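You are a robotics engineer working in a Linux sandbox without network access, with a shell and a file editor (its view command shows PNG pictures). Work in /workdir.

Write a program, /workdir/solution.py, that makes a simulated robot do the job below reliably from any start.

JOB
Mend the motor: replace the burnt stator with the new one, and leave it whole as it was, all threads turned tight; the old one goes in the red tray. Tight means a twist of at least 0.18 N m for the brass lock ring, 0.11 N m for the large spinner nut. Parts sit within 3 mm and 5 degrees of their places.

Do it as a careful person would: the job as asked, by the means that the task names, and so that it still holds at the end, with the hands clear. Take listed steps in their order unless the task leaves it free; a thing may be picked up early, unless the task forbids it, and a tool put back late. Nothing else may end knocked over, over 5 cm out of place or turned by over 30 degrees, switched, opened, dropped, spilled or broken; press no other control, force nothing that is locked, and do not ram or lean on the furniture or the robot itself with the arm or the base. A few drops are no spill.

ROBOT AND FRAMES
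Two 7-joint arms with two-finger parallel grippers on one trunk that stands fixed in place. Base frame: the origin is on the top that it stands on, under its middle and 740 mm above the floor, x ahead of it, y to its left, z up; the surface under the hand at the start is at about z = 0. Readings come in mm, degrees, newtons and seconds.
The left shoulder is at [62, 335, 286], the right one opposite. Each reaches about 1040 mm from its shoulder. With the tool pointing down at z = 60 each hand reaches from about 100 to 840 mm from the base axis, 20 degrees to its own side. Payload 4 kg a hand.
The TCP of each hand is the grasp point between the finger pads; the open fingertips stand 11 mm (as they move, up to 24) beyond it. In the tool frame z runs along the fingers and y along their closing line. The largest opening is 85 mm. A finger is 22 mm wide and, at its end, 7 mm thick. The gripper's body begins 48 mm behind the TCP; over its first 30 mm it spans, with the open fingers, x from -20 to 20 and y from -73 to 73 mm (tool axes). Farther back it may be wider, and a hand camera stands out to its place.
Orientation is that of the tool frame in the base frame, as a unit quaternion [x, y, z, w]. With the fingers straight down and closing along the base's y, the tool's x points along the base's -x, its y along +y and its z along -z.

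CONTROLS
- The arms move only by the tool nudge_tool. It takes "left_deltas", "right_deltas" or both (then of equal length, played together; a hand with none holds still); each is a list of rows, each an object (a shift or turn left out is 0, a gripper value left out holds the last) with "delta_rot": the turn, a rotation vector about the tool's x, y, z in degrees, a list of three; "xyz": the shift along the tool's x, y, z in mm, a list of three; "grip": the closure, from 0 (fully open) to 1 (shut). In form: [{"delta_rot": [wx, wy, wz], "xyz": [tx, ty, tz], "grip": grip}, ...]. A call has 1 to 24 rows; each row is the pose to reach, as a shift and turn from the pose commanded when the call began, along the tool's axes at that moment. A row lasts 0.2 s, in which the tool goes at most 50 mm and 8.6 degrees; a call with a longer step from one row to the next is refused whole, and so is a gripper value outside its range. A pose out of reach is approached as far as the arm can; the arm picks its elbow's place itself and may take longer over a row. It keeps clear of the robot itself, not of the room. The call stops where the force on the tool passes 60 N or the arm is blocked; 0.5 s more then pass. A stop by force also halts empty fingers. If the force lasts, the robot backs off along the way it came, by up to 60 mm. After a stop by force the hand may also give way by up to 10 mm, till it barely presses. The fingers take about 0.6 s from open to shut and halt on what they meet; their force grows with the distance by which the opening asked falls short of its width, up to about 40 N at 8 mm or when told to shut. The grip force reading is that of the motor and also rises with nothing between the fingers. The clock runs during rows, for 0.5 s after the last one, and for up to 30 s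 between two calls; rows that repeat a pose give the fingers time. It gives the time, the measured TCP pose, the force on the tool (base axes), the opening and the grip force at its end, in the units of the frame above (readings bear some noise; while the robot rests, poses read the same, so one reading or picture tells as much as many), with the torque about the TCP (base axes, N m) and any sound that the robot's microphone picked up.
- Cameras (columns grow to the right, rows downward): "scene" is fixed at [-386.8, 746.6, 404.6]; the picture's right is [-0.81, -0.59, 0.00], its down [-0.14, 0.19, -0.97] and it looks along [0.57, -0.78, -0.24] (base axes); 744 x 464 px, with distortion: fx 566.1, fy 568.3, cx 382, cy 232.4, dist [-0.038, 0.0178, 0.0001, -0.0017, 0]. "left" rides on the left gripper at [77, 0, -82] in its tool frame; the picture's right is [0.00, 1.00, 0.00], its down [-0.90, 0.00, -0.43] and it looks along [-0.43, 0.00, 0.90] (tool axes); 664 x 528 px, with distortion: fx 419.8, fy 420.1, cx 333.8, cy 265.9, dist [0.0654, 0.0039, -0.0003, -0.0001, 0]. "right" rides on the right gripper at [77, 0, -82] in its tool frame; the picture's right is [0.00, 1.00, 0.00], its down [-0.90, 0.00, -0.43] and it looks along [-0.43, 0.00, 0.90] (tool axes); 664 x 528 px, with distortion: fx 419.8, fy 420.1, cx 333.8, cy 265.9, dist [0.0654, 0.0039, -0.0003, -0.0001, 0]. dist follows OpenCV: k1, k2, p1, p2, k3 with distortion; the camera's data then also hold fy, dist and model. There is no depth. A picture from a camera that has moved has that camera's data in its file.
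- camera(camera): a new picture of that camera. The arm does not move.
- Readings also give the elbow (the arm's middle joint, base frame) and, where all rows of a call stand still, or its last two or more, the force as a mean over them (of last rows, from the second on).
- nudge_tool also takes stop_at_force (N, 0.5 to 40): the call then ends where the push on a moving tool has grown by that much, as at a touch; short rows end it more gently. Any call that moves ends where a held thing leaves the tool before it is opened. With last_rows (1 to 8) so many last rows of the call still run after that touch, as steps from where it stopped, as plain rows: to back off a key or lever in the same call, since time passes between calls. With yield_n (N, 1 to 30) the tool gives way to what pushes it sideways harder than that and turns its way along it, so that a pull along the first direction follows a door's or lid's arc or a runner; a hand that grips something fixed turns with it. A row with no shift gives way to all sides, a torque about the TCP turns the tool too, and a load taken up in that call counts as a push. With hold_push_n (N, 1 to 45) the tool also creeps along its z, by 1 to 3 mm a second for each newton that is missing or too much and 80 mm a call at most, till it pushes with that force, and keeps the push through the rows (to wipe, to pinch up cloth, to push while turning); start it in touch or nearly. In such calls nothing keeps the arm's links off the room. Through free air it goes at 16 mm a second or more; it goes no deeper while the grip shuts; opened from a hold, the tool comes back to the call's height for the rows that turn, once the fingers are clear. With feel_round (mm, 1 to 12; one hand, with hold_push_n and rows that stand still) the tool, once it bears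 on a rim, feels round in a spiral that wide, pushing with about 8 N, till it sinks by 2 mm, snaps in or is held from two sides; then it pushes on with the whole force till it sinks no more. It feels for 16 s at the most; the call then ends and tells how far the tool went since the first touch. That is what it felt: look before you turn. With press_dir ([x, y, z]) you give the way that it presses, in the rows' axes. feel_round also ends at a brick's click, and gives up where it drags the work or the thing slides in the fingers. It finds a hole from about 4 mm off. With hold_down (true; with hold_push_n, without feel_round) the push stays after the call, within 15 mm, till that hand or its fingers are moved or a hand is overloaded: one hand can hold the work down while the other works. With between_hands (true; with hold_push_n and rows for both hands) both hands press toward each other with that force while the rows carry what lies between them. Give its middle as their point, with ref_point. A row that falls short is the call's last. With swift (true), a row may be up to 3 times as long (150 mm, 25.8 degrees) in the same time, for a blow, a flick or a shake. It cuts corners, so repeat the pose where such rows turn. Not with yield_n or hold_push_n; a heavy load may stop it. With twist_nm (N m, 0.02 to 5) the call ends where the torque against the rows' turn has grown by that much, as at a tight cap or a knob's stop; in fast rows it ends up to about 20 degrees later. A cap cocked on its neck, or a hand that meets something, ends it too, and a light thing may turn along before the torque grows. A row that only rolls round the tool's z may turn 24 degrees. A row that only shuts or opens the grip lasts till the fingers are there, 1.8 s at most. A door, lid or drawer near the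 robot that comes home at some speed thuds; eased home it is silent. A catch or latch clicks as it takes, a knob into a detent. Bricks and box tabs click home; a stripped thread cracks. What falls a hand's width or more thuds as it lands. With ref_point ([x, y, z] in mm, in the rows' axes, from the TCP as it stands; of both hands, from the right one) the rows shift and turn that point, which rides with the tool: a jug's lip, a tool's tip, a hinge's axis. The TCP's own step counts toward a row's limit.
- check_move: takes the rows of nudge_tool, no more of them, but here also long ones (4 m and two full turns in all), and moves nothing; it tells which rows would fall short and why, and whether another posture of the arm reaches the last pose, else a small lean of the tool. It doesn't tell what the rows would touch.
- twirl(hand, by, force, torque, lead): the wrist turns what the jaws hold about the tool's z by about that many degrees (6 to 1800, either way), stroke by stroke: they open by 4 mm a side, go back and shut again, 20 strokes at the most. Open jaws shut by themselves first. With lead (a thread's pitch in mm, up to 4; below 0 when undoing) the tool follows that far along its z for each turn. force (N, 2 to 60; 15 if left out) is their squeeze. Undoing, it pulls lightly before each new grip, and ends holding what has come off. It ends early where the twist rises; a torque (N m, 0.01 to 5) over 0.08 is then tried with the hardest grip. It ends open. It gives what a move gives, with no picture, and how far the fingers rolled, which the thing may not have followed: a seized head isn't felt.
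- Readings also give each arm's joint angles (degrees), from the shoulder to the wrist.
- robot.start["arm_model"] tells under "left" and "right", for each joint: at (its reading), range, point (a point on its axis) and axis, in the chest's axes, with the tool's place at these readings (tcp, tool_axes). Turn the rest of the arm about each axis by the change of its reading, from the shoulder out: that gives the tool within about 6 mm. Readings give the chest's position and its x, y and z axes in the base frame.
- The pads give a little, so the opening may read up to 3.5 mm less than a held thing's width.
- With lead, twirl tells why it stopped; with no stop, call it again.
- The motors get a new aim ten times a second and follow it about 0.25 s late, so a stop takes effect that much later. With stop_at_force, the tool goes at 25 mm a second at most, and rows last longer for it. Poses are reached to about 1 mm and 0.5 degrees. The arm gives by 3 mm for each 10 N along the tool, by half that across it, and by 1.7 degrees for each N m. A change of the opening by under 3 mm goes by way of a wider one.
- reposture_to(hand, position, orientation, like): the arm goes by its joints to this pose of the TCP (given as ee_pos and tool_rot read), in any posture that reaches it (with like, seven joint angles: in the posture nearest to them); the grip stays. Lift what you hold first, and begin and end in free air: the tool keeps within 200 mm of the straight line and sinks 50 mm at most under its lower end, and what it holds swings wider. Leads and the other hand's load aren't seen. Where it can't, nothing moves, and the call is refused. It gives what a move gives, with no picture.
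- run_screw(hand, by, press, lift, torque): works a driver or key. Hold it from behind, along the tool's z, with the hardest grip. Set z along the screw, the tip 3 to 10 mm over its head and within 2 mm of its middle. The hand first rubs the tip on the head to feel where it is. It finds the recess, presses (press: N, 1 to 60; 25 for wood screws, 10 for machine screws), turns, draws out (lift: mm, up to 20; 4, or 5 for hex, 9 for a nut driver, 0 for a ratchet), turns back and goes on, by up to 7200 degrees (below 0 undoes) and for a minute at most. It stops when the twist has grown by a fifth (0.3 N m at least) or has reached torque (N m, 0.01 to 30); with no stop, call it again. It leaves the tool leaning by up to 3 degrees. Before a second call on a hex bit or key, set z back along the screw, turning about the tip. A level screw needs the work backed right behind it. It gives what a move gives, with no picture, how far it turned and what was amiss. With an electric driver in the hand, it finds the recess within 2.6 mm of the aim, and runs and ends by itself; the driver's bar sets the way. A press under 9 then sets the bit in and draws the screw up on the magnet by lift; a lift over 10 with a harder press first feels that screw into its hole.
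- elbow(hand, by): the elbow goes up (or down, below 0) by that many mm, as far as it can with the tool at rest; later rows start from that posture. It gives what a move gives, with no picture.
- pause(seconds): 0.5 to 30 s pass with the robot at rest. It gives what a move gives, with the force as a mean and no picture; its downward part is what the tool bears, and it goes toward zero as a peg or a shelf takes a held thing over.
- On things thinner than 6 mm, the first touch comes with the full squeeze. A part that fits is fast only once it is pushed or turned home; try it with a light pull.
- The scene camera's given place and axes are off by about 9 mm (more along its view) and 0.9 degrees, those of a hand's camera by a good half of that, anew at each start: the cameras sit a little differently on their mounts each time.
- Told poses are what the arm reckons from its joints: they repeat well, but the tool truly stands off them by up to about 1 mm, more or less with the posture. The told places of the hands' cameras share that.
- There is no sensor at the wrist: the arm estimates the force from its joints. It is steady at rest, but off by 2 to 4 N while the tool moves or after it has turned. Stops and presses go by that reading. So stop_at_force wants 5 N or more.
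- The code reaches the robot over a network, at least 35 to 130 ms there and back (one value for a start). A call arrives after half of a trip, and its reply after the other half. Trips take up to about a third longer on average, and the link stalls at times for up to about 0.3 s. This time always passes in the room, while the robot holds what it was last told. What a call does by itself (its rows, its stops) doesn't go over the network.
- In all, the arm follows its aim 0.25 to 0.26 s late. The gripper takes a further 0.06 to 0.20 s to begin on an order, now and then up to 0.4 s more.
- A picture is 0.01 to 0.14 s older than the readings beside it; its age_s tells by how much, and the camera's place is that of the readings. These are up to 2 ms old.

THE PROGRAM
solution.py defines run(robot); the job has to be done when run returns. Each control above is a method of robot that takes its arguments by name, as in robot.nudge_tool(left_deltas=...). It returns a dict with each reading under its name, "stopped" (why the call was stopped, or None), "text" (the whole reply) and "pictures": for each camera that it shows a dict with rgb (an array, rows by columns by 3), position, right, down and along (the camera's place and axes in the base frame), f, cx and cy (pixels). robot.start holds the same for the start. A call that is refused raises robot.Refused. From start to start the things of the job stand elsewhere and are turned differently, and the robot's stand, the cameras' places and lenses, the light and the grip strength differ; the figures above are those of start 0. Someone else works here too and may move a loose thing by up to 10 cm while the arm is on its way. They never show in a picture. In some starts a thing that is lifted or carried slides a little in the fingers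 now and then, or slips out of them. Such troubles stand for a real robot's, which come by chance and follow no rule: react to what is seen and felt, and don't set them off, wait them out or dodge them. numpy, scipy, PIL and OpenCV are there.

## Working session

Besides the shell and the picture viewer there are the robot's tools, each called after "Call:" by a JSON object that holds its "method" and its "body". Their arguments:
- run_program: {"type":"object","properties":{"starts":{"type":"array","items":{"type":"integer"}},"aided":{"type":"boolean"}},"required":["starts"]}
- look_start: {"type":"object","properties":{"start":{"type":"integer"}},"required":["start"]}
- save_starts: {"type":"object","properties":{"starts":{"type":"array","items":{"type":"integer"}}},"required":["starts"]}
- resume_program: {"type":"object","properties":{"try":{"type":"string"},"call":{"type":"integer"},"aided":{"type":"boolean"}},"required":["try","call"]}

Start 0 reads:
clock: 0.0
left_ee_pos: [542.3, 30.7, 303.5]
left_tool_rot: [0.0, 1.0, 0.0, 0.0]
left_contact_force: [0.0, 0.0, 0.0]
left_torque: [0.0, 0.0, 0.0]
left_finger_gap: 85.1
left_grip_force: 0.0
left_joint angles: [23.9, 38.3, -17.7, 54.0, 10.8, 89.0, 141.8]
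left_elbow: [299.0, 230.0, 616.9]
right_ee_pos: [369.2, -274.7, 362.1]
right_tool_rot: [0.001, 1.0, 0.0, 0.0]
right_contact_force: [0.0, 0.0, 0.0]
right_torque: [0.0, 0.0, 0.0]
right_finger_gap: 85.1
right_grip_force: 0.1
right_joint angles: [115.0, -28.0, 71.8, 97.7, 26.5, 91.6, 135.3]
right_elbow: [150.1, -499.9, 659.9]
chest position: [-0.1, -0.2, 285.5]
chest axes: [[1.0, 0.0, 0.0], [0.0, 1.0, 0.0], [0.0, 0.0, 1.0]]
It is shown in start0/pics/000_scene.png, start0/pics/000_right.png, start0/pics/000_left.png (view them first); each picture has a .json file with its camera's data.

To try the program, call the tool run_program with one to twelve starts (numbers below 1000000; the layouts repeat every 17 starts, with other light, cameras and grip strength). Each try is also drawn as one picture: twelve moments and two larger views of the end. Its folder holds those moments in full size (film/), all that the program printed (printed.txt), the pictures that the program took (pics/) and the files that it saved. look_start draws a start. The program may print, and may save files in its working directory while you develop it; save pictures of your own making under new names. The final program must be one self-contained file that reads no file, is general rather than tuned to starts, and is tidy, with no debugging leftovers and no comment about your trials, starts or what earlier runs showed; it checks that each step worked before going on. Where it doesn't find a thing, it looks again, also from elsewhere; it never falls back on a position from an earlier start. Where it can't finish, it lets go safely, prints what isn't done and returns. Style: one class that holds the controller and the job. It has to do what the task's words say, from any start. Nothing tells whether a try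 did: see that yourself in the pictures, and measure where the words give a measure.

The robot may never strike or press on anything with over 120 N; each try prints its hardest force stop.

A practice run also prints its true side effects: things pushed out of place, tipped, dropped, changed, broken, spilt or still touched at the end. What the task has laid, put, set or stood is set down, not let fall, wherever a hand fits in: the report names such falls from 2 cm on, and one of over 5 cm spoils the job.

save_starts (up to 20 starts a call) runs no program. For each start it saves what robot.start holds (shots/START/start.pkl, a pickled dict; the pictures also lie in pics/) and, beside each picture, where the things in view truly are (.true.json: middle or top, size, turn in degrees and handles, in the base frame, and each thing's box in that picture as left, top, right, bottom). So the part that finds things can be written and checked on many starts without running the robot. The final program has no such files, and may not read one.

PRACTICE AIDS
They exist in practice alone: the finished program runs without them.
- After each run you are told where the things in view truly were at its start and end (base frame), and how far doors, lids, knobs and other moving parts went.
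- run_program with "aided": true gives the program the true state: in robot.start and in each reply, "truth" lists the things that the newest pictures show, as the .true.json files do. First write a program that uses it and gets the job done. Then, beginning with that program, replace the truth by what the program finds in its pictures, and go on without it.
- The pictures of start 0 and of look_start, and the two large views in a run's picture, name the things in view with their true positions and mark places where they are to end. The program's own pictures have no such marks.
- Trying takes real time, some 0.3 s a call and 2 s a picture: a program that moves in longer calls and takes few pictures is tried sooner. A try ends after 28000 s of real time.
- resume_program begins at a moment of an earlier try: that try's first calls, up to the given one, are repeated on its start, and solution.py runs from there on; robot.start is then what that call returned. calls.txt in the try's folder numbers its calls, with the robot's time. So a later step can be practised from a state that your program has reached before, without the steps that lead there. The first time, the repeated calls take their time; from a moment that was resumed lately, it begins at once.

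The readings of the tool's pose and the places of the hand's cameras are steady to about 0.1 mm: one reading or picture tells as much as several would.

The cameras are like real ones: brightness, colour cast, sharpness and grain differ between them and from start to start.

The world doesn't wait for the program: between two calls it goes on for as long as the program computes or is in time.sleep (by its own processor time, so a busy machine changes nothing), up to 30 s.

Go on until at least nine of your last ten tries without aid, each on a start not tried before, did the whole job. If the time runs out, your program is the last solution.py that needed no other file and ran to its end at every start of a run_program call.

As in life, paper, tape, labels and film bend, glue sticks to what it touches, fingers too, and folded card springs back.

```bash
cd /workdir; ls -laR . | head -60; cat start0/pics/*.json; nproc; python3 -V
```

```text
.:
total 16
drwxr-xr-x  4 agent agent 4096 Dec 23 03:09 .
drwxr-xr-x 22 root  root  4096 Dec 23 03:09 ..
drwxr-xr-x  2 agent agent 4096 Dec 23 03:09 pics
drwxr-xr-x  3 agent agent 4096 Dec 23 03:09 start0

./pics:
total 8
drwxr-xr-x 2 agent agent 4096 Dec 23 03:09 .
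drwxr-xr-x 4 agent agent 4096 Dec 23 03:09 ..

./start0:
total 12
drwxr-xr-x 3 agent agent 4096 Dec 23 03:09 .
drwxr-xr-x 4 agent agent 4096 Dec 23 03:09 ..
drwxr-xr-x 2 agent agent 4096 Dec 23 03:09 pics

./start0/pics:
total 1076
drwxr-xr-x 2 agent agent   4096 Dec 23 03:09 .
drwxr-xr-x 3 agent agent   4096 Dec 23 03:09 ..
-rw-r--r-- 1 agent agent    269 Jan  1  1970 000_left.json
-rw-r--r-- 1 agent agent 357973 Jan  1  1970 000_left.png
-rw-r--r-- 1 agent agent    274 Jan  1  1970 000_right.json
-rw-r--r-- 1 agent agent 357901 Jan  1  1970 000_right.png
-rw-r--r-- 1 agent agent    275 Jan  1  1970 000_scene.json
-rw-r--r-- 1 agent agent 358276 Jan  1  1970 000_scene.png
{"position": [464.7, 30.4, 385.3], "right": [-0.0005, 1.0, -0.0002], "down": [0.9032, 0.0005, 0.4291], "along": [0.4291, -0.0, -0.9032], "f": 419.8, "cx": 333.8, "cy": 265.9, "fy": 420.1, "dist": [0.0654, 0.0039, -0.0003, -0.0001, 0], "model": "radial", "age_s": 0.037}{"position": [292.5, -274.5, 443.5], "right": [0.0004, 1.0, -0.0001], "down": [0.9032, -0.0003, 0.4292], "along": [0.4292, -0.0003, -0.9032], "f": 419.8, "cx": 333.8, "cy": 265.9, "fy": 420.1, "dist": [0.0654, 0.0039, -0.0003, -0.0001, 0], "model": "radial", "age_s": 0.031}{"position": [-386.8, 746.6, 404.6], "right": [-0.8066, -0.5911, 0.0], "down": [-0.1404, 0.1916, -0.9714], "along": [0.5741, -0.7835, -0.2376], "f": 566.1, "cx": 382.0, "cy": 232.4, "fy": 568.3, "dist": [-0.038, 0.0178, 0.0001, -0.0017, 0], "model": "radial", "age_s": 0.061}2
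Python 3.13.15
```

View /workdir/start0/pics/000_scene.png

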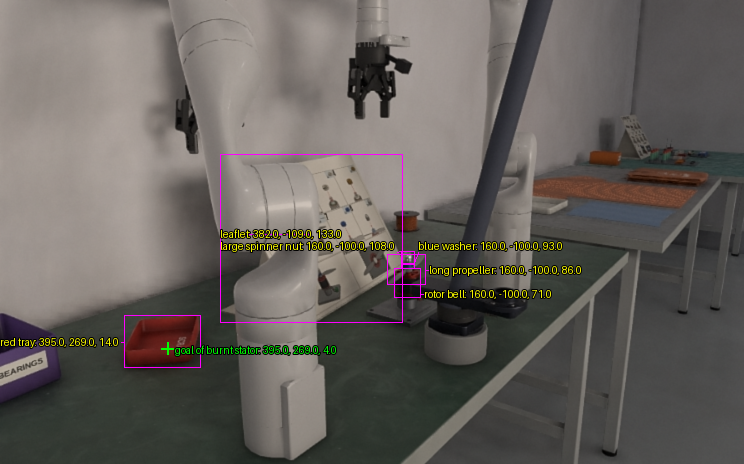

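View /workdir/start0/pics/000_right.png

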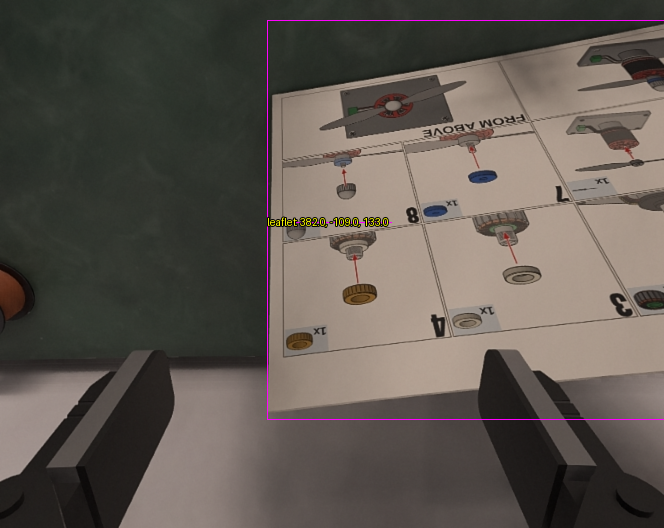

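View /workdir/start0/pics/000_left.png

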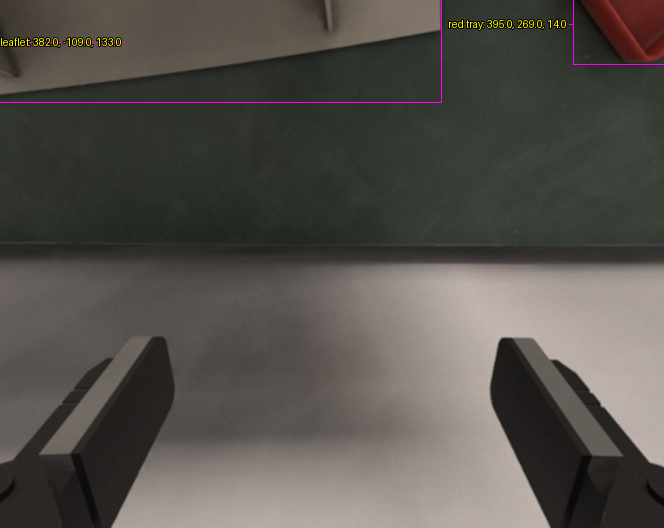

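Call:
{"method": "save_starts", "body": {"starts": [0,1,2,3,4,5,6,7,8,9,10,11,12,13,14,15,16]}}

```text
shots/0: start.pkl, pics/000_scene.true.json, pics/000_right.true.json, pics/000_left.true.json
shots/1: start.pkl, pics/000_scene.true.json, pics/000_right.true.json, pics/000_left.true.json
shots/2: start.pkl, pics/000_scene.true.json, pics/000_right.true.json, pics/000_left.true.json
shots/3: start.pkl, pics/000_scene.true.json, pics/000_right.true.json, pics/000_left.true.json
shots/4: start.pkl, pics/000_scene.true.json, pics/000_right.true.json, pics/000_left.true.json
shots/5: start.pkl, pics/000_scene.true.json, pics/000_right.true.json, pics/000_left.true.json
shots/6: start.pkl, pics/000_scene.true.json, pics/000_right.true.json, pics/000_left.true.json
shots/7: start.pkl, pics/000_scene.true.json, pics/000_right.true.json, pics/000_left.true.json
shots/8: start.pkl, pics/000_scene.true.json, pics/000_right.true.json, pics/000_left.true.json
shots/9: start.pkl, pics/000_scene.true.json, pics/000_right.true.json, pics/000_left.true.json
shots/10: start.pkl, pics/000_scene.true.json, pics/000_right.true.json, pics/000_left.true.json
shots/11: start.pkl, pics/000_scene.true.json, pics/000_right.true.json, pics/000_left.true.json
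shots/12: start.pkl, pics/000_scene.true.json, pics/000_right.true.json, pics/000_left.true.json
shots/13: start.pkl, pics/000_scene.true.json, pics/000_right.true.json, pics/000_left.true.json
shots/14: start.pkl, pics/000_scene.true.json, pics/000_right.true.json, pics/000_left.true.json
shots/15: start.pkl, pics/000_scene.true.json, pics/000_right.true.json, pics/000_left.true.json
shots/16: start.pkl, pics/000_scene.true.json, pics/000_right.true.json, pics/000_left.true.json
```

```bash
cd /workdir; ls shots/0 shots/0/pics; cat shots/0/pics/*.true.json; python3 -c "
import pickle
d=pickle.load(open('shots/0/start.pkl','rb'))
for k,v in d.items():
    if k=='pictures':
        for c,p in v.items(): print(c,{a:(b if a!='rgb' else b.shape) for a,b in p.items()})
    else: print(k,repr(v))
"
```

```text
shots/0:
pics
start.pkl

shots/0/pics:
000_left.json
000_left.png
000_left.true.json
000_right.json
000_right.png
000_right.true.json
000_scene.json
000_scene.png
000_scene.true.json
{"time_s": 0.0, "things": [{"name": "long propeller", "centre": [160.0, -100.0, 86.0], "size": [200.0, 19.0, 9.0], "yaw": -75.0, "tilt": 0, "foot_top_z": [81.0, 90.0]}, {"name": "blue washer", "centre": [160.0, -100.0, 93.0], "size": [23.0, 23.0, 6.0], "yaw": -90.0, "tilt": 0, "foot_top_z": [90.0, 96.0]}, {"name": "rotor bell", "centre": [160.0, -100.0, 71.0], "size": [49.0, 49.0, 67.0], "yaw": -90.0, "tilt": 0, "foot_top_z": [37.0, 104.0]}, {"name": "large spinner nut", "centre": [160.0, -100.0, 108.0], "size": [22.0, 22.0, 23.0], "yaw": -90.0, "tilt": 0, "foot_top_z": [96.0, 119.0]}, {"name": "scrap", "top": [395.0, 269.0, 4.0], "size": [124.0, 94.0], "yaw": 138.0}, {"name": "leaflet", "centre": [382.0, -109.0, 133.0], "size": [420.0, 193.0, 265.0], "yaw": -82.0, "tilt": 0, "foot_top_z":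 [0.0, 265.0], "box": [-18, -12, 441, 102]}, {"name": "red tray", "centre": [395.0, 269.0, 14.0], "size": [130.0, 100.0, 28.0], "yaw": 138.0, "tilt": 0, "foot_top_z": [0.0, 28.0], "box": [573, -12, 686, 64]}]}{"time_s": 0.0, "things": [{"name": "long propeller", "centre": [160.0, -100.0, 86.0], "size": [200.0, 19.0, 9.0], "yaw": -75.0, "tilt": 0, "foot_top_z": [81.0, 90.0]}, {"name": "blue washer", "centre": [160.0, -100.0, 93.0], "size": [23.0, 23.0, 6.0], "yaw": -90.0, "tilt": 0, "foot_top_z": [90.0, 96.0]}, {"name": "rotor bell", "centre": [160.0, -100.0, 71.0], "size": [49.0, 49.0, 67.0], "yaw": -90.0, "tilt": 0, "foot_top_z": [37.0, 104.0]}, {"name": "large spinner nut", "centre": [160.0, -100.0, 108.0], "size": [22.0, 22.0, 23.0], "yaw": -90.0, "tilt": 0, "foot_top_z": [96.0, 119.0]}, {"name": "scrap", "top": [395.0, 269.0, 4.0], "size": [124.0, 94.0], "yaw": 138.0}, {"name": "leaflet", "centre": [382.0, -109.0, 133.0], "size": [420.0, 193.0, 265.0], "yaw": -82.0, "tilt": 0, "foot_top_z": [0.0, 265.0], "box": [267, 20, 684, 419]}, {"name": "red tray", "centre": [395.0, 269.0, 14.0], "size": [130.0, 100.0, 28.0], "yaw": 138.0, "tilt": 0, "foot_top_z": [0.0, 28.0]}]}{"time_s": 0.0, "things": [{"name": "long propeller", "centre": [160.0, -100.0, 86.0], "size": [200.0, 19.0, 9.0], "yaw": -75.0, "tilt": 0, "foot_top_z": [81.0, 90.0], "box": [387, 254, 425, 284]}, {"name": "blue washer", "centre": [160.0, -100.0, 93.0], "size": [23.0, 23.0, 6.0], "yaw": -90.0, "tilt": 0, "foot_top_z": [90.0, 96.0], "box": [401, 263, 414, 268]}, {"name": "rotor bell", "centre": [160.0, -100.0, 71.0], "size": [49.0, 49.0, 67.0], "yaw": -90.0, "tilt": 0, "foot_top_z": [37.0, 104.0], "box": [394, 268, 420, 297]}, {"name": "large spinner nut", "centre": [160.0, -100.0, 108.0], "size": [22.0,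 22.0, 23.0], "yaw": -90.0, "tilt": 0, "foot_top_z": [96.0, 119.0], "box": [401, 251, 414, 264]}, {"name": "scrap", "top": [395.0, 269.0, 4.0], "size": [124.0, 94.0], "yaw": 138.0}, {"name": "leaflet", "centre": [382.0, -109.0, 133.0], "size": [420.0, 193.0, 265.0], "yaw": -82.0, "tilt": 0, "foot_top_z": [0.0, 265.0], "box": [220, 154, 402, 322]}, {"name": "red tray", "centre": [395.0, 269.0, 14.0], "size": [130.0, 100.0, 28.0], "yaw": 138.0, "tilt": 0, "foot_top_z": [0.0, 28.0], "box": [124, 315, 200, 367]}]}stopped None
text 'clock: 0.0\nleft_ee_pos: [542.3, 30.7, 303.5]\nleft_tool_rot: [0.0, 1.0, 0.0, 0.0]\nleft_contact_force: [0.0, 0.0, 0.0]\nleft_torque: [0.0, 0.0, 0.0]\nleft_finger_gap: 85.1\nleft_grip_force: 0.0\nleft_joint angles: [23.9, 38.3, -17.7, 54.0, 10.8, 89.0, 141.8]\nleft_elbow: [299.0, 230.0, 616.9]\nright_ee_pos: [369.2, -274.7, 362.1]\nright_tool_rot: [0.001, 1.0, 0.0, 0.0]\nright_contact_force: [0.0, 0.0, 0.0]\nright_torque: [0.0, 0.0, 0.0]\nright_finger_gap: 85.1\nright_grip_force: 0.1\nright_joint angles: [115.0, -28.0, 71.8, 97.7, 26.5, 91.6, 135.3]\nright_elbow: [150.1, -499.9, 659.9]\nchest position: [-0.1, -0.2, 285.5]\nchest axes: [[1.0, 0.0, 0.0], [0.0, 1.0, 0.0], [0.0, 0.0, 1.0]]'
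clock 0.0
left_ee_pos [542.3, 30.7, 303.5]
left_tool_rot [0.0, 1.0, 0.0, 0.0]
left_contact_force [0.0, 0.0, 0.0]
left_torque [0.0, 0.0, 0.0]
left_finger_gap 85.1
left_grip_force 0.0
left_joint angles [23.9, 38.3, -17.7, 54.0, 10.8, 89.0, 141.8]
left_elbow [299.0, 230.0, 616.9]
right_ee_pos [369.2, -274.7, 362.1]
right_tool_rot [0.001, 1.0, 0.0, 0.0]
right_contact_force [0.0, 0.0, 0.0]
right_torque [0.0, 0.0, 0.0]
right_finger_gap 85.1
right_grip_force 0.1
right_joint angles [115.0, -28.0, 71.8, 97.7, 26.5, 91.6, 135.3]
right_elbow [150.1, -499.9, 659.9]
chest position [-0.1, -0.2, 285.5]
chest axes [[1.0, 0.0, 0.0], [0.0, 1.0, 0.0], [0.0, 0.0, 1.0]]
scene {'position': array([-386.8,  746.6,  404.6]), 'right': array([-0.8066, -0.5911,  0.    ]), 'down': array([-0.1404,  0.1916, -0.9714]), 'along': array([ 0.5741, -0.7835, -0.2376]), 'f': 566.1, 'cx': 382.0, 'cy': 232.4, 'fy': 568.3, 'dist': array([-0.038 ,  0.0178,  0.0001, -0.0017,  0.    ]), 'model': 'radial', 'age_s': 0.061, 'rgb': (464, 744, 3)}
right {'position': array([ 292.5, -274.5,  443.5]), 'right': array([ 4.e-04,  1.e+00, -1.e-04]), 'down': array([ 9.032e-01, -3.000e-04,  4.292e-01]), 'along': array([ 4.292e-01, -3.000e-04, -9.032e-01]), 'f': 419.8, 'cx': 333.8, 'cy': 265.9, 'fy': 420.1, 'dist': array([ 0.0654,  0.0039, -0.0003, -0.0001,  0.    ]), 'model': 'radial', 'age_s': 0.031, 'rgb': (528, 664, 3)}
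left {'position': array([464.7,  30.4, 385.3]), 'right': array([-5.e-04,  1.e+00, -2.e-04]), 'down': array([9.032e-01, 5.000e-04, 4.291e-01]), 'along': array([ 0.4291, -0.    , -0.9032]), 'f': 419.8, 'cx': 333.8, 'cy': 265.9, 'fy': 420.1, 'dist': array([ 0.0654,  0.0039, -0.0003, -0.0001,  0.    ]), 'model': 'radial', 'age_s': 0.037, 'rgb': (528, 664, 3)}
arm_model {'left': {'at': [23.91, 38.33, -17.7, 54.03, 10.84, 89.03, 141.84], 'range': [[-175.0, 175.0], [-126.0, 126.0], [-175.0, 175.0], [2.0, 145.0], [-175.0, 175.0], [-117.0, 117.0], [-175.0, 175.0]], 'point': [[60.0, 330.0, -128.3], [62.2, 334.9, 0.0], [184.0, 287.9, 165.1], [299.5, 230.1, 331.3], [459.5, 96.4, 328.9], [542.7, 30.8, 327.1], [542.5, 30.6, 159.6]], 'axis': [[0.0, 0.0, -1.0], [0.4053, 0.9142, 0.0], [0.5669, -0.2513, 0.7845], [0.6041, 0.7743, -0.1886], [0.7862, -0.6177, -0.0173], [0.6178, 0.7864, -0.0005], [-0.0006, -0.0002, -1.0]], 'slides': [False, False, False, False, False, False, False], 'tcp': [542.4, 30.6, 17.6], 'tool_axes': [[-1.0, -0.0001, 0.0006], [-0.0001, 1.0, -0.0002], [-0.0006, -0.0002, -1.0]]}, 'right': {'at': [115.05, -28.0, 71.8, 97.68, 26.5, 91.58, 135.26], 'range': [[-175.0, 175.0], [-126.0, 126.0], [-175.0, 175.0], [2.0, 145.0], [-175.0, 175.0], [-117.0, 117.0], [-175.0, 175.0]], 'point': [[60.0, -330.0, -128.3], [64.9, -327.7, 0.0], [112.5, -414.5, 185.8], [150.2, -500.0, 374.4], [294.3, -349.4, 382.9], [369.4, -274.8, 385.8], [369.3, -274.8, 218.4]], 'axis': [[0.0, 0.0, 1.0], [-0.906, -0.4234, 0.0], [-0.1987, 0.4253, -0.883], [-0.638, 0.6277, 0.4459], [-0.7107, -0.703, -0.0273], [-0.7032, 0.711, -0.0002], [0.0001, 0.0003, 1.0]], 'slides': [False, False, False, False, False, False, False], 'tcp': [369.3, -274.8, 76.3], 'tool_axes': [[-1.0, 0.001, 0.0001], [0.001, 1.0, -0.0003], [-0.0001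, -0.0003, -1.0]]}}
```

```bash
cd /workdir; python3 -c "
import json,pickle
for s in range(17):
    d=pickle.load(open(f'shots/{s}/start.pkl','rb'))
    print('---',s,d['left_ee_pos'],d['right_ee_pos'],d['chest position'],d['pictures']['scene']['position'])
    seen={}
    for c in ['scene','left','right']:
        t=json.load(open(f'shots/{s}/pics/000_{c}.true.json'))
        t=t if isinstance(t,list) else t.get('things',t)
        for o in t:
            seen[o['name']]={k:v for k,v in o.items() if k not in('name','box')}
    for k,v in seen.items(): print('  ',k,v)
"; python3 -c "
from PIL import Image
ims=[Image.open(f'/workdir/shots/{s}/pics/000_scene.png') for s in range(17)]
for j in range(3):
    W=Image.new('RGB',(744*2,464*3))
    for i,im in enumerate(ims[j*6:j*6+6]): W.paste(im,((i%2)*744,(i//2)*464))
    W.save(f'/workdir/pics/sc{j}.png')
"
```

```text
--- 0 [542.3, 30.7, 303.5] [369.2, -274.7, 362.1] [-0.1, -0.2, 285.5] [-386.8  746.6  404.6]
   long propeller {'centre': [160.0, -100.0, 86.0], 'size': [200.0, 19.0, 9.0], 'yaw': -75.0, 'tilt': 0, 'foot_top_z': [81.0, 90.0]}
   blue washer {'centre': [160.0, -100.0, 93.0], 'size': [23.0, 23.0, 6.0], 'yaw': -90.0, 'tilt': 0, 'foot_top_z': [90.0, 96.0]}
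   rotor bell {'centre': [160.0, -100.0, 71.0], 'size': [49.0, 49.0, 67.0], 'yaw': -90.0, 'tilt': 0, 'foot_top_z': [37.0, 104.0]}
   large spinner nut {'centre': [160.0, -100.0, 108.0], 'size': [22.0, 22.0, 23.0], 'yaw': -90.0, 'tilt': 0, 'foot_top_z': [96.0, 119.0]}
   scrap {'top': [395.0, 269.0, 4.0], 'size': [124.0, 94.0], 'yaw': 138.0}
   leaflet {'centre': [382.0, -109.0, 133.0], 'size': [420.0, 193.0, 265.0], 'yaw': -82.0, 'tilt': 0, 'foot_top_z': [0.0, 265.0]}
   red tray {'centre': [395.0, 269.0, 14.0], 'size': [130.0, 100.0, 28.0], 'yaw': 138.0, 'tilt': 0, 'foot_top_z': [0.0, 28.0]}
--- 1 [459.8, -8.3, 364.5] [341.8, -307.2, 373.2] [-0.1, -0.0, 285.9] [-687.5 -890.3  710.1]
   new stator {'centre': [-1.0, -220.0, 9.0], 'size': [40.0, 40.0, 18.0], 'yaw': 156.0, 'tilt': 0, 'foot_top_z': [0.0, 18.0]}
   long propeller {'centre': [160.0, -100.0, 86.0], 'size': [200.0, 19.0, 9.0], 'yaw': -75.0, 'tilt': 0, 'foot_top_z': [81.0, 90.0]}
   blue washer {'centre': [160.0, -100.0, 93.0], 'size': [23.0, 23.0, 6.0], 'yaw': -90.0, 'tilt': 0, 'foot_top_z': [90.0, 96.0]}
   rotor bell {'centre': [160.0, -100.0, 71.0], 'size': [49.0, 49.0, 67.0], 'yaw': -90.0, 'tilt': 0, 'foot_top_z': [37.0, 104.0]}
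   large spinner nut {'centre': [160.0, -100.0, 108.0], 'size': [22.0, 22.0, 23.0], 'yaw': -90.0, 'tilt': 0, 'foot_top_z': [96.0, 119.0]}
   scrap {'top': [388.0, 253.0, 4.0], 'size': [124.0, 94.0], 'yaw': 149.0}
   leaflet {'centre': [327.0, -166.0, 133.0], 'size': [420.0, 193.0, 265.0], 'yaw': -90.0, 'tilt': 0, 'foot_top_z': [0.0, 265.0]}
   red tray {'centre': [388.0, 253.0, 14.0], 'size': [130.0, 100.0, 28.0], 'yaw': 149.0, 'tilt': 0, 'foot_top_z': [0.0, 28.0]}
--- 2 [453.2, 78.1, 340.4] [495.9, -414.1, 299.9] [0.0, -0.1, 285.9] [-582.4  848.1  616. ]
   new stator {'centre': [233.0, -245.0, 9.0], 'size': [40.0, 40.0, 18.0], 'yaw': 145.0, 'tilt': 0, 'foot_top_z': [0.0, 18.0]}
   long propeller {'centre': [160.0, -100.0, 86.0], 'size': [200.0, 19.0, 9.0], 'yaw': -75.0, 'tilt': 0, 'foot_top_z': [81.0, 90.0]}
   blue washer {'centre': [160.0, -100.0, 93.0], 'size': [23.0, 23.0, 6.0], 'yaw': -90.0, 'tilt': 0, 'foot_top_z': [90.0, 96.0]}
   rotor bell {'centre': [160.0, -100.0, 71.0], 'size': [49.0, 49.0, 67.0], 'yaw': -90.0, 'tilt': 0, 'foot_top_z': [37.0, 104.0]}
   large spinner nut {'centre': [160.0, -100.0, 108.0], 'size': [22.0, 22.0, 23.0], 'yaw': -90.0, 'tilt': 0, 'foot_top_z': [96.0, 119.0]}
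   scrap {'top': [417.0, 235.0, 4.0], 'size': [124.0, 94.0], 'yaw': 175.0}
   leaflet {'centre': [431.0, -95.0, 133.0], 'size': [420.0, 193.0, 265.0], 'yaw': -95.0, 'tilt': 0, 'foot_top_z': [0.0, 265.0]}
   red tray {'centre': [417.0, 235.0, 14.0], 'size': [130.0, 100.0, 28.0], 'yaw': 175.0, 'tilt': 0, 'foot_top_z': [0.0, 28.0]}
   orange wire reel {'centre': [530.0, -660.0, 25.0], 'size': [80.0, 80.0, 50.0], 'yaw': -90.0, 'tilt': 0, 'foot_top_z': [0.0, 50.0]}
--- 3 [500.1, 212.2, 294.2] [441.6, -128.5, 319.6] [-0.1, 0.0, 285.8] [-102.4  215.1  974.3]
   new stator {'centre': [148.0, -181.0, 9.0], 'size': [40.0, 40.0, 18.0], 'yaw': 175.0, 'tilt': 0, 'foot_top_z': [0.0, 18.0]}
   long propeller {'centre': [160.0, 0.0, 86.0], 'size': [200.0, 19.0, 9.0], 'yaw': -75.0, 'tilt': 0, 'foot_top_z': [81.0, 90.0]}
   blue washer {'centre': [160.0, 0.0, 93.0], 'size': [23.0, 23.0, 6.0], 'yaw': -90.0, 'tilt': 0, 'foot_top_z': [90.0, 96.0]}
   brass lock ring {'centre': [160.0, 0.0, 67.0], 'size': [26.0, 26.0, 9.0], 'yaw': -90.0, 'tilt': 0, 'foot_top_z': [63.0, 72.0]}
   rotor bell {'centre': [160.0, 0.0, 71.0], 'size': [49.0, 49.0, 67.0], 'yaw': -90.0, 'tilt': 0, 'foot_top_z': [37.0, 104.0]}
   large spinner nut {'centre': [160.0, 0.0, 108.0], 'size': [22.0, 22.0, 23.0], 'yaw': -90.0, 'tilt': 0, 'foot_top_z': [96.0, 119.0]}
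   burnt stator {'centre': [160.0, 0.0, 48.0], 'size': [40.0, 40.0, 18.0], 'yaw': -90.0, 'tilt': 0, 'foot_top_z': [39.0, 57.0]}
   scrap {'top': [353.0, 284.0, 4.0], 'size': [124.0, 94.0], 'yaw': 175.0}
   leaflet {'centre': [422.0, -13.0, 133.0], 'size': [420.0, 193.0, 265.0], 'yaw': -83.0, 'tilt': 0, 'foot_top_z': [0.0, 265.0]}
   red tray {'centre': [353.0, 284.0, 14.0], 'size': [130.0, 100.0, 28.0], 'yaw': 175.0, 'tilt': 0, 'foot_top_z': [0.0, 28.0]}
--- 4 [421.6, 185.0, 372.6] [362.1, -103.2, 346.1] [0.1, 0.0, 285.9] [-792.1  864.9  499.1]
   new stator {'centre': [36.0, -190.0, 9.0], 'size': [40.0, 40.0, 18.0], 'yaw': -73.0, 'tilt': 0, 'foot_top_z': [0.0, 18.0]}
   long propeller {'centre': [160.0, 0.0, 86.0], 'size': [200.0, 19.0, 9.0], 'yaw': -75.0, 'tilt': 0, 'foot_top_z': [81.0, 90.0]}
   blue washer {'centre': [160.0, 0.0, 93.0], 'size': [23.0, 23.0, 6.0], 'yaw': -90.0, 'tilt': 0, 'foot_top_z': [90.0, 96.0]}
   rotor bell {'centre': [160.0, 0.0, 71.0], 'size': [49.0, 49.0, 67.0], 'yaw': -90.0, 'tilt': 0, 'foot_top_z': [37.0, 104.0]}
   large spinner nut {'centre': [160.0, 0.0, 108.0], 'size': [22.0, 22.0, 23.0], 'yaw': -90.0, 'tilt': 0, 'foot_top_z': [96.0, 119.0]}
   scrap {'top': [405.0, 252.0, 4.0], 'size': [124.0, 94.0], 'yaw': 139.0}
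   leaflet {'centre': [443.0, -114.0, 133.0], 'size': [420.0, 193.0, 265.0], 'yaw': -84.0, 'tilt': 0, 'foot_top_z': [0.0, 265.0]}
   red tray {'centre': [405.0, 252.0, 14.0], 'size': [130.0, 100.0, 28.0], 'yaw': 139.0, 'tilt': 0, 'foot_top_z': [0.0, 28.0]}
--- 5 [459.7, 4.6, 380.9] [371.0, -271.1, 330.5] [-0.1, 0.1, 285.6] [-363.6  710.1  371.5]
   new stator {'centre': [214.0, -268.0, 9.0], 'size': [40.0, 40.0, 18.0], 'yaw': 24.0, 'tilt': 0, 'foot_top_z': [0.0, 18.0]}
   long propeller {'centre': [160.0, -100.0, 86.0], 'size': [200.0, 19.0, 9.0], 'yaw': -75.0, 'tilt': 0, 'foot_top_z': [81.0, 90.0]}
   blue washer {'centre': [160.0, -100.0, 93.0], 'size': [23.0, 23.0, 6.0], 'yaw': -90.0, 'tilt': 0, 'foot_top_z': [90.0, 96.0]}
   rotor bell {'centre': [160.0, -100.0, 71.0], 'size': [49.0, 49.0, 67.0], 'yaw': -90.0, 'tilt': 0, 'foot_top_z': [37.0, 104.0]}
   large spinner nut {'centre': [160.0, -100.0, 108.0], 'size': [22.0, 22.0, 23.0], 'yaw': -90.0, 'tilt': 0, 'foot_top_z': [96.0, 119.0]}
   scrap {'top': [417.0, 265.0, 4.0], 'size': [124.0, 94.0], 'yaw': 134.0}
   leaflet {'centre': [408.0, -210.0, 133.0], 'size': [420.0, 193.0, 265.0], 'yaw': -98.0, 'tilt': 0, 'foot_top_z': [0.0, 265.0]}
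--- 6 [362.6, 100.6, 373.8] [509.1, -372.1, 326.1] [-0.1, 0.1, 285.8] [-750.7  800.8  654.3]
   new stator {'centre': [85.0, -239.0, 9.0], 'size': [40.0, 40.0, 18.0], 'yaw': -104.0, 'tilt': 0, 'foot_top_z': [0.0, 18.0]}
   long propeller {'centre': [110.0, -50.0, 86.0], 'size': [200.0, 19.0, 9.0], 'yaw': -75.0, 'tilt': 0, 'foot_top_z': [81.0, 90.0]}
   blue washer {'centre': [110.0, -50.0, 93.0], 'size': [23.0, 23.0, 6.0], 'yaw': -90.0, 'tilt': 0, 'foot_top_z': [90.0, 96.0]}
   rotor bell {'centre': [110.0, -50.0, 71.0], 'size': [49.0, 49.0, 67.0], 'yaw': -90.0, 'tilt': 0, 'foot_top_z': [37.0, 104.0]}
   large spinner nut {'centre': [110.0, -50.0, 108.0], 'size': [22.0, 22.0, 23.0], 'yaw': -90.0, 'tilt': 0, 'foot_top_z': [96.0, 119.0]}
   scrap {'top': [331.0, 305.0, 4.0], 'size': [124.0, 94.0], 'yaw': 139.0}
   leaflet {'centre': [403.0, -47.0, 133.0], 'size': [420.0, 193.0, 265.0], 'yaw': -73.0, 'tilt': 0, 'foot_top_z': [0.0, 265.0]}
   orange wire reel {'centre': [480.0, -610.0, 25.0], 'size': [80.0, 80.0, 50.0], 'yaw': -90.0, 'tilt': 0, 'foot_top_z': [0.0, 50.0]}
   red tray {'centre': [331.0, 305.0, 14.0], 'size': [130.0, 100.0, 28.0], 'yaw': 139.0, 'tilt': 0, 'foot_top_z': [0.0, 28.0]}
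--- 7 [387.1, 249.7, 358.5] [368.2, -78.4, 354.5] [0.0, 0.1, 285.8] [-595.3 -501.5  408.9]
   new stator {'centre': [21.0, -212.0, 9.0], 'size': [40.0, 40.0, 18.0], 'yaw': 48.0, 'tilt': 0, 'foot_top_z': [0.0, 18.0]}
   long propeller {'centre': [160.0, 0.0, 86.0], 'size': [200.0, 19.0, 9.0], 'yaw': -75.0, 'tilt': 0, 'foot_top_z': [81.0, 90.0]}
   blue washer {'centre': [160.0, 0.0, 93.0], 'size': [23.0, 23.0, 6.0], 'yaw': -90.0, 'tilt': 0, 'foot_top_z': [90.0, 96.0]}
   rotor bell {'centre': [160.0, 0.0, 71.0], 'size': [49.0, 49.0, 67.0], 'yaw': -90.0, 'tilt': 0, 'foot_top_z': [37.0, 104.0]}
   large spinner nut {'centre': [160.0, 0.0, 108.0], 'size': [22.0, 22.0, 23.0], 'yaw': -90.0, 'tilt': 0, 'foot_top_z': [96.0, 119.0]}
   scrap {'top': [438.0, 409.0, 4.0], 'size': [124.0, 94.0], 'yaw': -162.0}
   leaflet {'centre': [370.0, 14.0, 133.0], 'size': [420.0, 193.0, 265.0], 'yaw': -96.0, 'tilt': 0, 'foot_top_z': [0.0, 265.0]}
   red tray {'centre': [438.0, 409.0, 14.0], 'size': [130.0, 100.0, 28.0], 'yaw': -162.0, 'tilt': 0, 'foot_top_z': [0.0, 28.0]}
--- 8 [410.1, 207.1, 316.0] [442.5, -124.2, 319.9] [0.0, -0.1, 286.0] [-115.5   71.5 1073.6]
   new stator {'centre': [119.0, -231.0, 9.0], 'size': [40.0, 40.0, 18.0], 'yaw': -96.0, 'tilt': 0, 'foot_top_z': [0.0, 18.0]}
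   long propeller {'centre': [160.0, 0.0, 86.0], 'size': [200.0, 19.0, 9.0], 'yaw': -75.0, 'tilt': 0, 'foot_top_z': [81.0, 90.0]}
   brass lock ring {'centre': [160.0, 0.0, 67.0], 'size': [26.0, 26.0, 9.0], 'yaw': -90.0, 'tilt': 0, 'foot_top_z': [63.0, 72.0]}
   rotor bell {'centre': [160.0, 0.0, 71.0], 'size': [49.0, 49.0, 67.0], 'yaw': -90.0, 'tilt': 0, 'foot_top_z': [37.0, 104.0]}
   large spinner nut {'centre': [160.0, 0.0, 108.0], 'size': [22.0, 22.0, 23.0], 'yaw': -90.0, 'tilt': 0, 'foot_top_z': [96.0, 119.0]}
   burnt stator {'centre': [160.0, 0.0, 48.0], 'size': [40.0, 40.0, 18.0], 'yaw': -90.0, 'tilt': 0, 'foot_top_z': [39.0, 57.0]}
   scrap {'top': [358.0, 402.0, 4.0], 'size': [124.0, 94.0], 'yaw': 176.0}
   leaflet {'centre': [397.0, -32.0, 133.0], 'size': [420.0, 193.0, 265.0], 'yaw': -93.0, 'tilt': 0, 'foot_top_z': [0.0, 265.0]}
   red tray {'centre': [358.0, 402.0, 14.0], 'size': [130.0, 100.0, 28.0], 'yaw': 176.0, 'tilt': 0, 'foot_top_z': [0.0, 28.0]}
--- 9 [397.3, 370.7, 316.2] [373.4, -47.9, 360.9] [-0.0, -0.0, 285.8] [-826.4 -708.8  703. ]
   new stator {'centre': [-6.0, -244.0, 9.0], 'size': [40.0, 40.0, 18.0], 'yaw': -9.0, 'tilt': 0, 'foot_top_z': [0.0, 18.0]}
   long propeller {'centre': [110.0, 50.0, 86.0], 'size': [200.0, 19.0, 9.0], 'yaw': -75.0, 'tilt': 0, 'foot_top_z': [81.0, 90.0]}
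   blue washer {'centre': [110.0, 50.0, 93.0], 'size': [23.0, 23.0, 6.0], 'yaw': -90.0, 'tilt': 0, 'foot_top_z': [90.0, 96.0]}
   rotor bell {'centre': [110.0, 50.0, 71.0], 'size': [49.0, 49.0, 67.0], 'yaw': -90.0, 'tilt': 0, 'foot_top_z': [37.0, 104.0]}
   large spinner nut {'centre': [110.0, 50.0, 108.0], 'size': [22.0, 22.0, 23.0], 'yaw': -90.0, 'tilt': 0, 'foot_top_z': [96.0, 119.0]}
   scrap {'top': [382.0, 353.0, 4.0], 'size': [124.0, 94.0], 'yaw': 131.0}
   leaflet {'centre': [355.0, 14.0, 133.0], 'size': [420.0, 193.0, 265.0], 'yaw': -96.0, 'tilt': 0, 'foot_top_z': [0.0, 265.0]}
   red tray {'centre': [382.0, 353.0, 14.0], 'size': [130.0, 100.0, 28.0], 'yaw': 131.0, 'tilt': 0, 'foot_top_z': [0.0, 28.0]}
   purple stock bin {'centre': [450.0, 630.0, 35.0], 'size': [110.0, 160.0, 70.0], 'yaw': -86.0, 'tilt': 0, 'foot_top_z': [0.0, 70.0]}
--- 10 [542.8, 26.1, 322.3] [483.8, -435.3, 366.4] [-0.1, -0.1, 285.9] [-466.5 -759.5 1019.6]
   long propeller {'centre': [160.0, -100.0, 86.0], 'size': [200.0, 19.0, 9.0], 'yaw': -75.0, 'tilt': 0, 'foot_top_z': [81.0, 90.0]}
   blue washer {'centre': [160.0, -100.0, 93.0], 'size': [23.0, 23.0, 6.0], 'yaw': -90.0, 'tilt': 0, 'foot_top_z': [90.0, 96.0]}
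   rotor bell {'centre': [160.0, -100.0, 71.0], 'size': [49.0, 49.0, 67.0], 'yaw': -90.0, 'tilt': 0, 'foot_top_z': [37.0, 104.0]}
   large spinner nut {'centre': [160.0, -100.0, 108.0], 'size': [22.0, 22.0, 23.0], 'yaw': -90.0, 'tilt': 0, 'foot_top_z': [96.0, 119.0]}
   scrap {'top': [441.0, 161.0, 4.0], 'size': [124.0, 94.0], 'yaw': 178.0}
   red tray {'centre': [441.0, 161.0, 14.0], 'size': [130.0, 100.0, 28.0], 'yaw': 178.0, 'tilt': 0, 'foot_top_z': [0.0, 28.0]}
   leaflet {'centre': [365.0, -228.0, 133.0], 'size': [420.0, 193.0, 265.0], 'yaw': -95.0, 'tilt': 0, 'foot_top_z': [0.0, 265.0]}
   orange wire reel {'centre': [530.0, -660.0, 25.0], 'size': [80.0, 80.0, 50.0], 'yaw': -90.0, 'tilt': 0, 'foot_top_z': [0.0, 50.0]}
--- 11 [433.2, 624.6, 296.3] [373.5, 45.7, 382.3] [-0.3, -0.1, 285.9] [-517.6  647.2  770.5]
   new stator {'centre': [37.0, -120.0, 9.0], 'size': [40.0, 40.0, 18.0], 'yaw': 7.0, 'tilt': 0, 'foot_top_z': [0.0, 18.0]}
   long propeller {'centre': [110.0, 50.0, 86.0], 'size': [200.0, 19.0, 9.0], 'yaw': -75.0, 'tilt': 0, 'foot_top_z': [81.0, 90.0]}
   blue washer {'centre': [110.0, 50.0, 93.0], 'size': [23.0, 23.0, 6.0], 'yaw': -90.0, 'tilt': 0, 'foot_top_z': [90.0, 96.0]}
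   rotor bell {'centre': [110.0, 50.0, 71.0], 'size': [49.0, 49.0, 67.0], 'yaw': -90.0, 'tilt': 0, 'foot_top_z': [37.0, 104.0]}
   large spinner nut {'centre': [110.0, 50.0, 108.0], 'size': [22.0, 22.0, 23.0], 'yaw': -90.0, 'tilt': 0, 'foot_top_z': [96.0, 119.0]}
   scrap {'top': [471.0, 409.0, 4.0], 'size': [124.0, 94.0], 'yaw': 153.0}
   purple stock bin {'centre': [450.0, 630.0, 35.0], 'size': [110.0, 160.0, 70.0], 'yaw': -86.0, 'tilt': 0, 'foot_top_z': [0.0, 70.0]}
   leaflet {'centre': [349.0, 66.0, 133.0], 'size': [420.0, 193.0, 265.0], 'yaw': -73.0, 'tilt': 0, 'foot_top_z': [0.0, 265.0]}
   red tray {'centre': [471.0, 409.0, 14.0], 'size': [130.0, 100.0, 28.0], 'yaw': 153.0, 'tilt': 0, 'foot_top_z': [0.0, 28.0]}
--- 12 [424.3, 340.1, 354.2] [372.8, -50.6, 309.5] [0.2, -0.1, 285.9] [-332.5 -512.1  646.8]
   new stator {'centre': [34.0, -103.0, 9.0], 'size': [40.0, 40.0, 18.0], 'yaw': 74.0, 'tilt': 0, 'foot_top_z': [0.0, 18.0]}
   long propeller {'centre': [160.0, 0.0, 86.0], 'size': [200.0, 19.0, 9.0], 'yaw': -75.0, 'tilt': 0, 'foot_top_z': [81.0, 90.0]}
   blue washer {'centre': [160.0, 0.0, 93.0], 'size': [23.0, 23.0, 6.0], 'yaw': -90.0, 'tilt': 0, 'foot_top_z': [90.0, 96.0]}
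   rotor bell {'centre': [160.0, 0.0, 71.0], 'size': [49.0, 49.0, 67.0], 'yaw': -90.0, 'tilt': 0, 'foot_top_z': [37.0, 104.0]}
   large spinner nut {'centre': [160.0, 0.0, 108.0], 'size': [22.0, 22.0, 23.0], 'yaw': -90.0, 'tilt': 0, 'foot_top_z': [96.0, 119.0]}
   scrap {'top': [425.0, 373.0, 4.0], 'size': [124.0, 94.0], 'yaw': -171.0}
   leaflet {'centre': [449.0, 23.0, 133.0], 'size': [420.0, 193.0, 265.0], 'yaw': -83.0, 'tilt': 0, 'foot_top_z': [0.0, 265.0]}
   red tray {'centre': [425.0, 373.0, 14.0], 'size': [130.0, 100.0, 28.0], 'yaw': -171.0, 'tilt': 0, 'foot_top_z': [0.0, 28.0]}
   purple stock bin {'centre': [500.0, 580.0, 35.0], 'size': [110.0, 160.0, 70.0], 'yaw': -86.0, 'tilt': 0, 'foot_top_z': [0.0, 70.0]}
--- 13 [454.6, -63.4, 389.2] [485.3, -226.5, 244.1] [0.1, 0.0, 285.9] [-442.9  711.1 1064.8]
   new stator {'centre': [28.0, -232.0, 9.0], 'size': [40.0, 40.0, 18.0], 'yaw': -111.0, 'tilt': 0, 'foot_top_z': [0.0, 18.0]}
   long propeller {'centre': [60.0, -100.0, 86.0], 'size': [200.0, 19.0, 9.0], 'yaw': -75.0, 'tilt': 0, 'foot_top_z': [81.0, 90.0]}
   rotor bell {'centre': [60.0, -100.0, 71.0], 'size': [49.0, 49.0, 67.0], 'yaw': -90.0, 'tilt': 0, 'foot_top_z': [37.0, 104.0]}
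   large spinner nut {'centre': [60.0, -100.0, 108.0], 'size': [22.0, 22.0, 23.0], 'yaw': -90.0, 'tilt': 0, 'foot_top_z': [96.0, 119.0]}
   scrap {'top': [294.0, 279.0, 4.0], 'size': [124.0, 94.0], 'yaw': 143.0}
   leaflet {'centre': [264.0, -121.0, 133.0], 'size': [420.0, 193.0, 265.0], 'yaw': -94.0, 'tilt': 0, 'foot_top_z': [0.0, 265.0]}
--- 14 [458.7, -34.2, 388.7] [415.6, -473.8, 345.1] [0.2, 0.1, 285.8] [-214.7  -12.  1138.6]
   new stator {'centre': [7.0, -202.0, 9.0], 'size': [40.0, 40.0, 18.0], 'yaw': -58.0, 'tilt': 0, 'foot_top_z': [0.0, 18.0]}
   long propeller {'centre': [160.0, -200.0, 86.0], 'size': [200.0, 19.0, 9.0], 'yaw': -75.0, 'tilt': 0, 'foot_top_z': [81.0, 90.0]}
   rotor bell {'centre': [160.0, -200.0, 71.0], 'size': [49.0, 49.0, 67.0], 'yaw': -90.0, 'tilt': 0, 'foot_top_z': [37.0, 104.0]}
   large spinner nut {'centre': [160.0, -200.0, 108.0], 'size': [22.0, 22.0, 23.0], 'yaw': -90.0, 'tilt': 0, 'foot_top_z': [96.0, 119.0]}
   scrap {'top': [409.0, 228.0, 4.0], 'size': [124.0, 94.0], 'yaw': 148.0}
   leaflet {'centre': [435.0, -173.0, 133.0], 'size': [420.0, 193.0, 265.0], 'yaw': -87.0, 'tilt': 0, 'foot_top_z': [0.0, 265.0]}
   orange wire reel {'centre': [530.0, -760.0, 25.0], 'size': [80.0, 80.0, 50.0], 'yaw': -90.0, 'tilt': 0, 'foot_top_z': [0.0, 50.0]}
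--- 15 [459.6, 19.3, 361.3] [462.1, -403.0, 377.5] [-0.0, -0.0, 285.9] [-549.8  640.1  444.7]
   long propeller {'centre': [160.0, -100.0, 86.0], 'size': [200.0, 19.0, 9.0], 'yaw': -75.0, 'tilt': 0, 'foot_top_z': [81.0, 90.0]}
   blue washer {'centre': [160.0, -100.0, 93.0], 'size': [23.0, 23.0, 6.0], 'yaw': -90.0, 'tilt': 0, 'foot_top_z': [90.0, 96.0]}
   rotor bell {'centre': [160.0, -100.0, 71.0], 'size': [49.0, 49.0, 67.0], 'yaw': -90.0, 'tilt': 0, 'foot_top_z': [37.0, 104.0]}
   large spinner nut {'centre': [160.0, -100.0, 108.0], 'size': [22.0, 22.0, 23.0], 'yaw': -90.0, 'tilt': 0, 'foot_top_z': [96.0, 119.0]}
   scrap {'top': [362.0, 287.0, 4.0], 'size': [124.0, 94.0], 'yaw': 138.0}
   leaflet {'centre': [410.0, -64.0, 133.0], 'size': [420.0, 193.0, 265.0], 'yaw': -83.0, 'tilt': 0, 'foot_top_z': [0.0, 265.0]}
   orange wire reel {'centre': [530.0, -660.0, 25.0], 'size': [80.0, 80.0, 50.0], 'yaw': -90.0, 'tilt': 0, 'foot_top_z': [0.0, 50.0]}
--- 16 [410.4, 465.9, 369.8] [376.1, 9.5, 346.9] [0.1, 0.1, 286.0] [-542.6 -898.4  520.1]
   new stator {'centre': [84.0, -185.0, 9.0], 'size': [40.0, 40.0, 18.0], 'yaw': -66.0, 'tilt': 0, 'foot_top_z': [0.0, 18.0]}
   long propeller {'centre': [110.0, 50.0, 86.0], 'size': [200.0, 19.0, 9.0], 'yaw': -75.0, 'tilt': 0, 'foot_top_z': [81.0, 90.0]}
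   blue washer {'centre': [110.0, 50.0, 93.0], 'size': [23.0, 23.0, 6.0], 'yaw': -90.0, 'tilt': 0, 'foot_top_z': [90.0, 96.0]}
   rotor bell {'centre': [110.0, 50.0, 71.0], 'size': [49.0, 49.0, 67.0], 'yaw': -90.0, 'tilt': 0, 'foot_top_z': [37.0, 104.0]}
   large spinner nut {'centre': [110.0, 50.0, 108.0], 'size': [22.0, 22.0, 23.0], 'yaw': -90.0, 'tilt': 0, 'foot_top_z': [96.0, 119.0]}
   scrap {'top': [330.0, 383.0, 4.0], 'size': [124.0, 94.0], 'yaw': -175.0}
   leaflet {'centre': [291.0, 64.0, 133.0], 'size': [420.0, 193.0, 265.0], 'yaw': -85.0, 'tilt': 0, 'foot_top_z': [0.0, 265.0]}
   red tray {'centre': [330.0, 383.0, 14.0], 'size': [130.0, 100.0, 28.0], 'yaw': -175.0, 'tilt': 0, 'foot_top_z': [0.0, 28.0]}
   purple stock bin {'centre': [450.0, 630.0, 35.0], 'size': [110.0, 160.0, 70.0], 'yaw': -86.0, 'tilt': 0, 'foot_top_z': [0.0, 70.0]}
```

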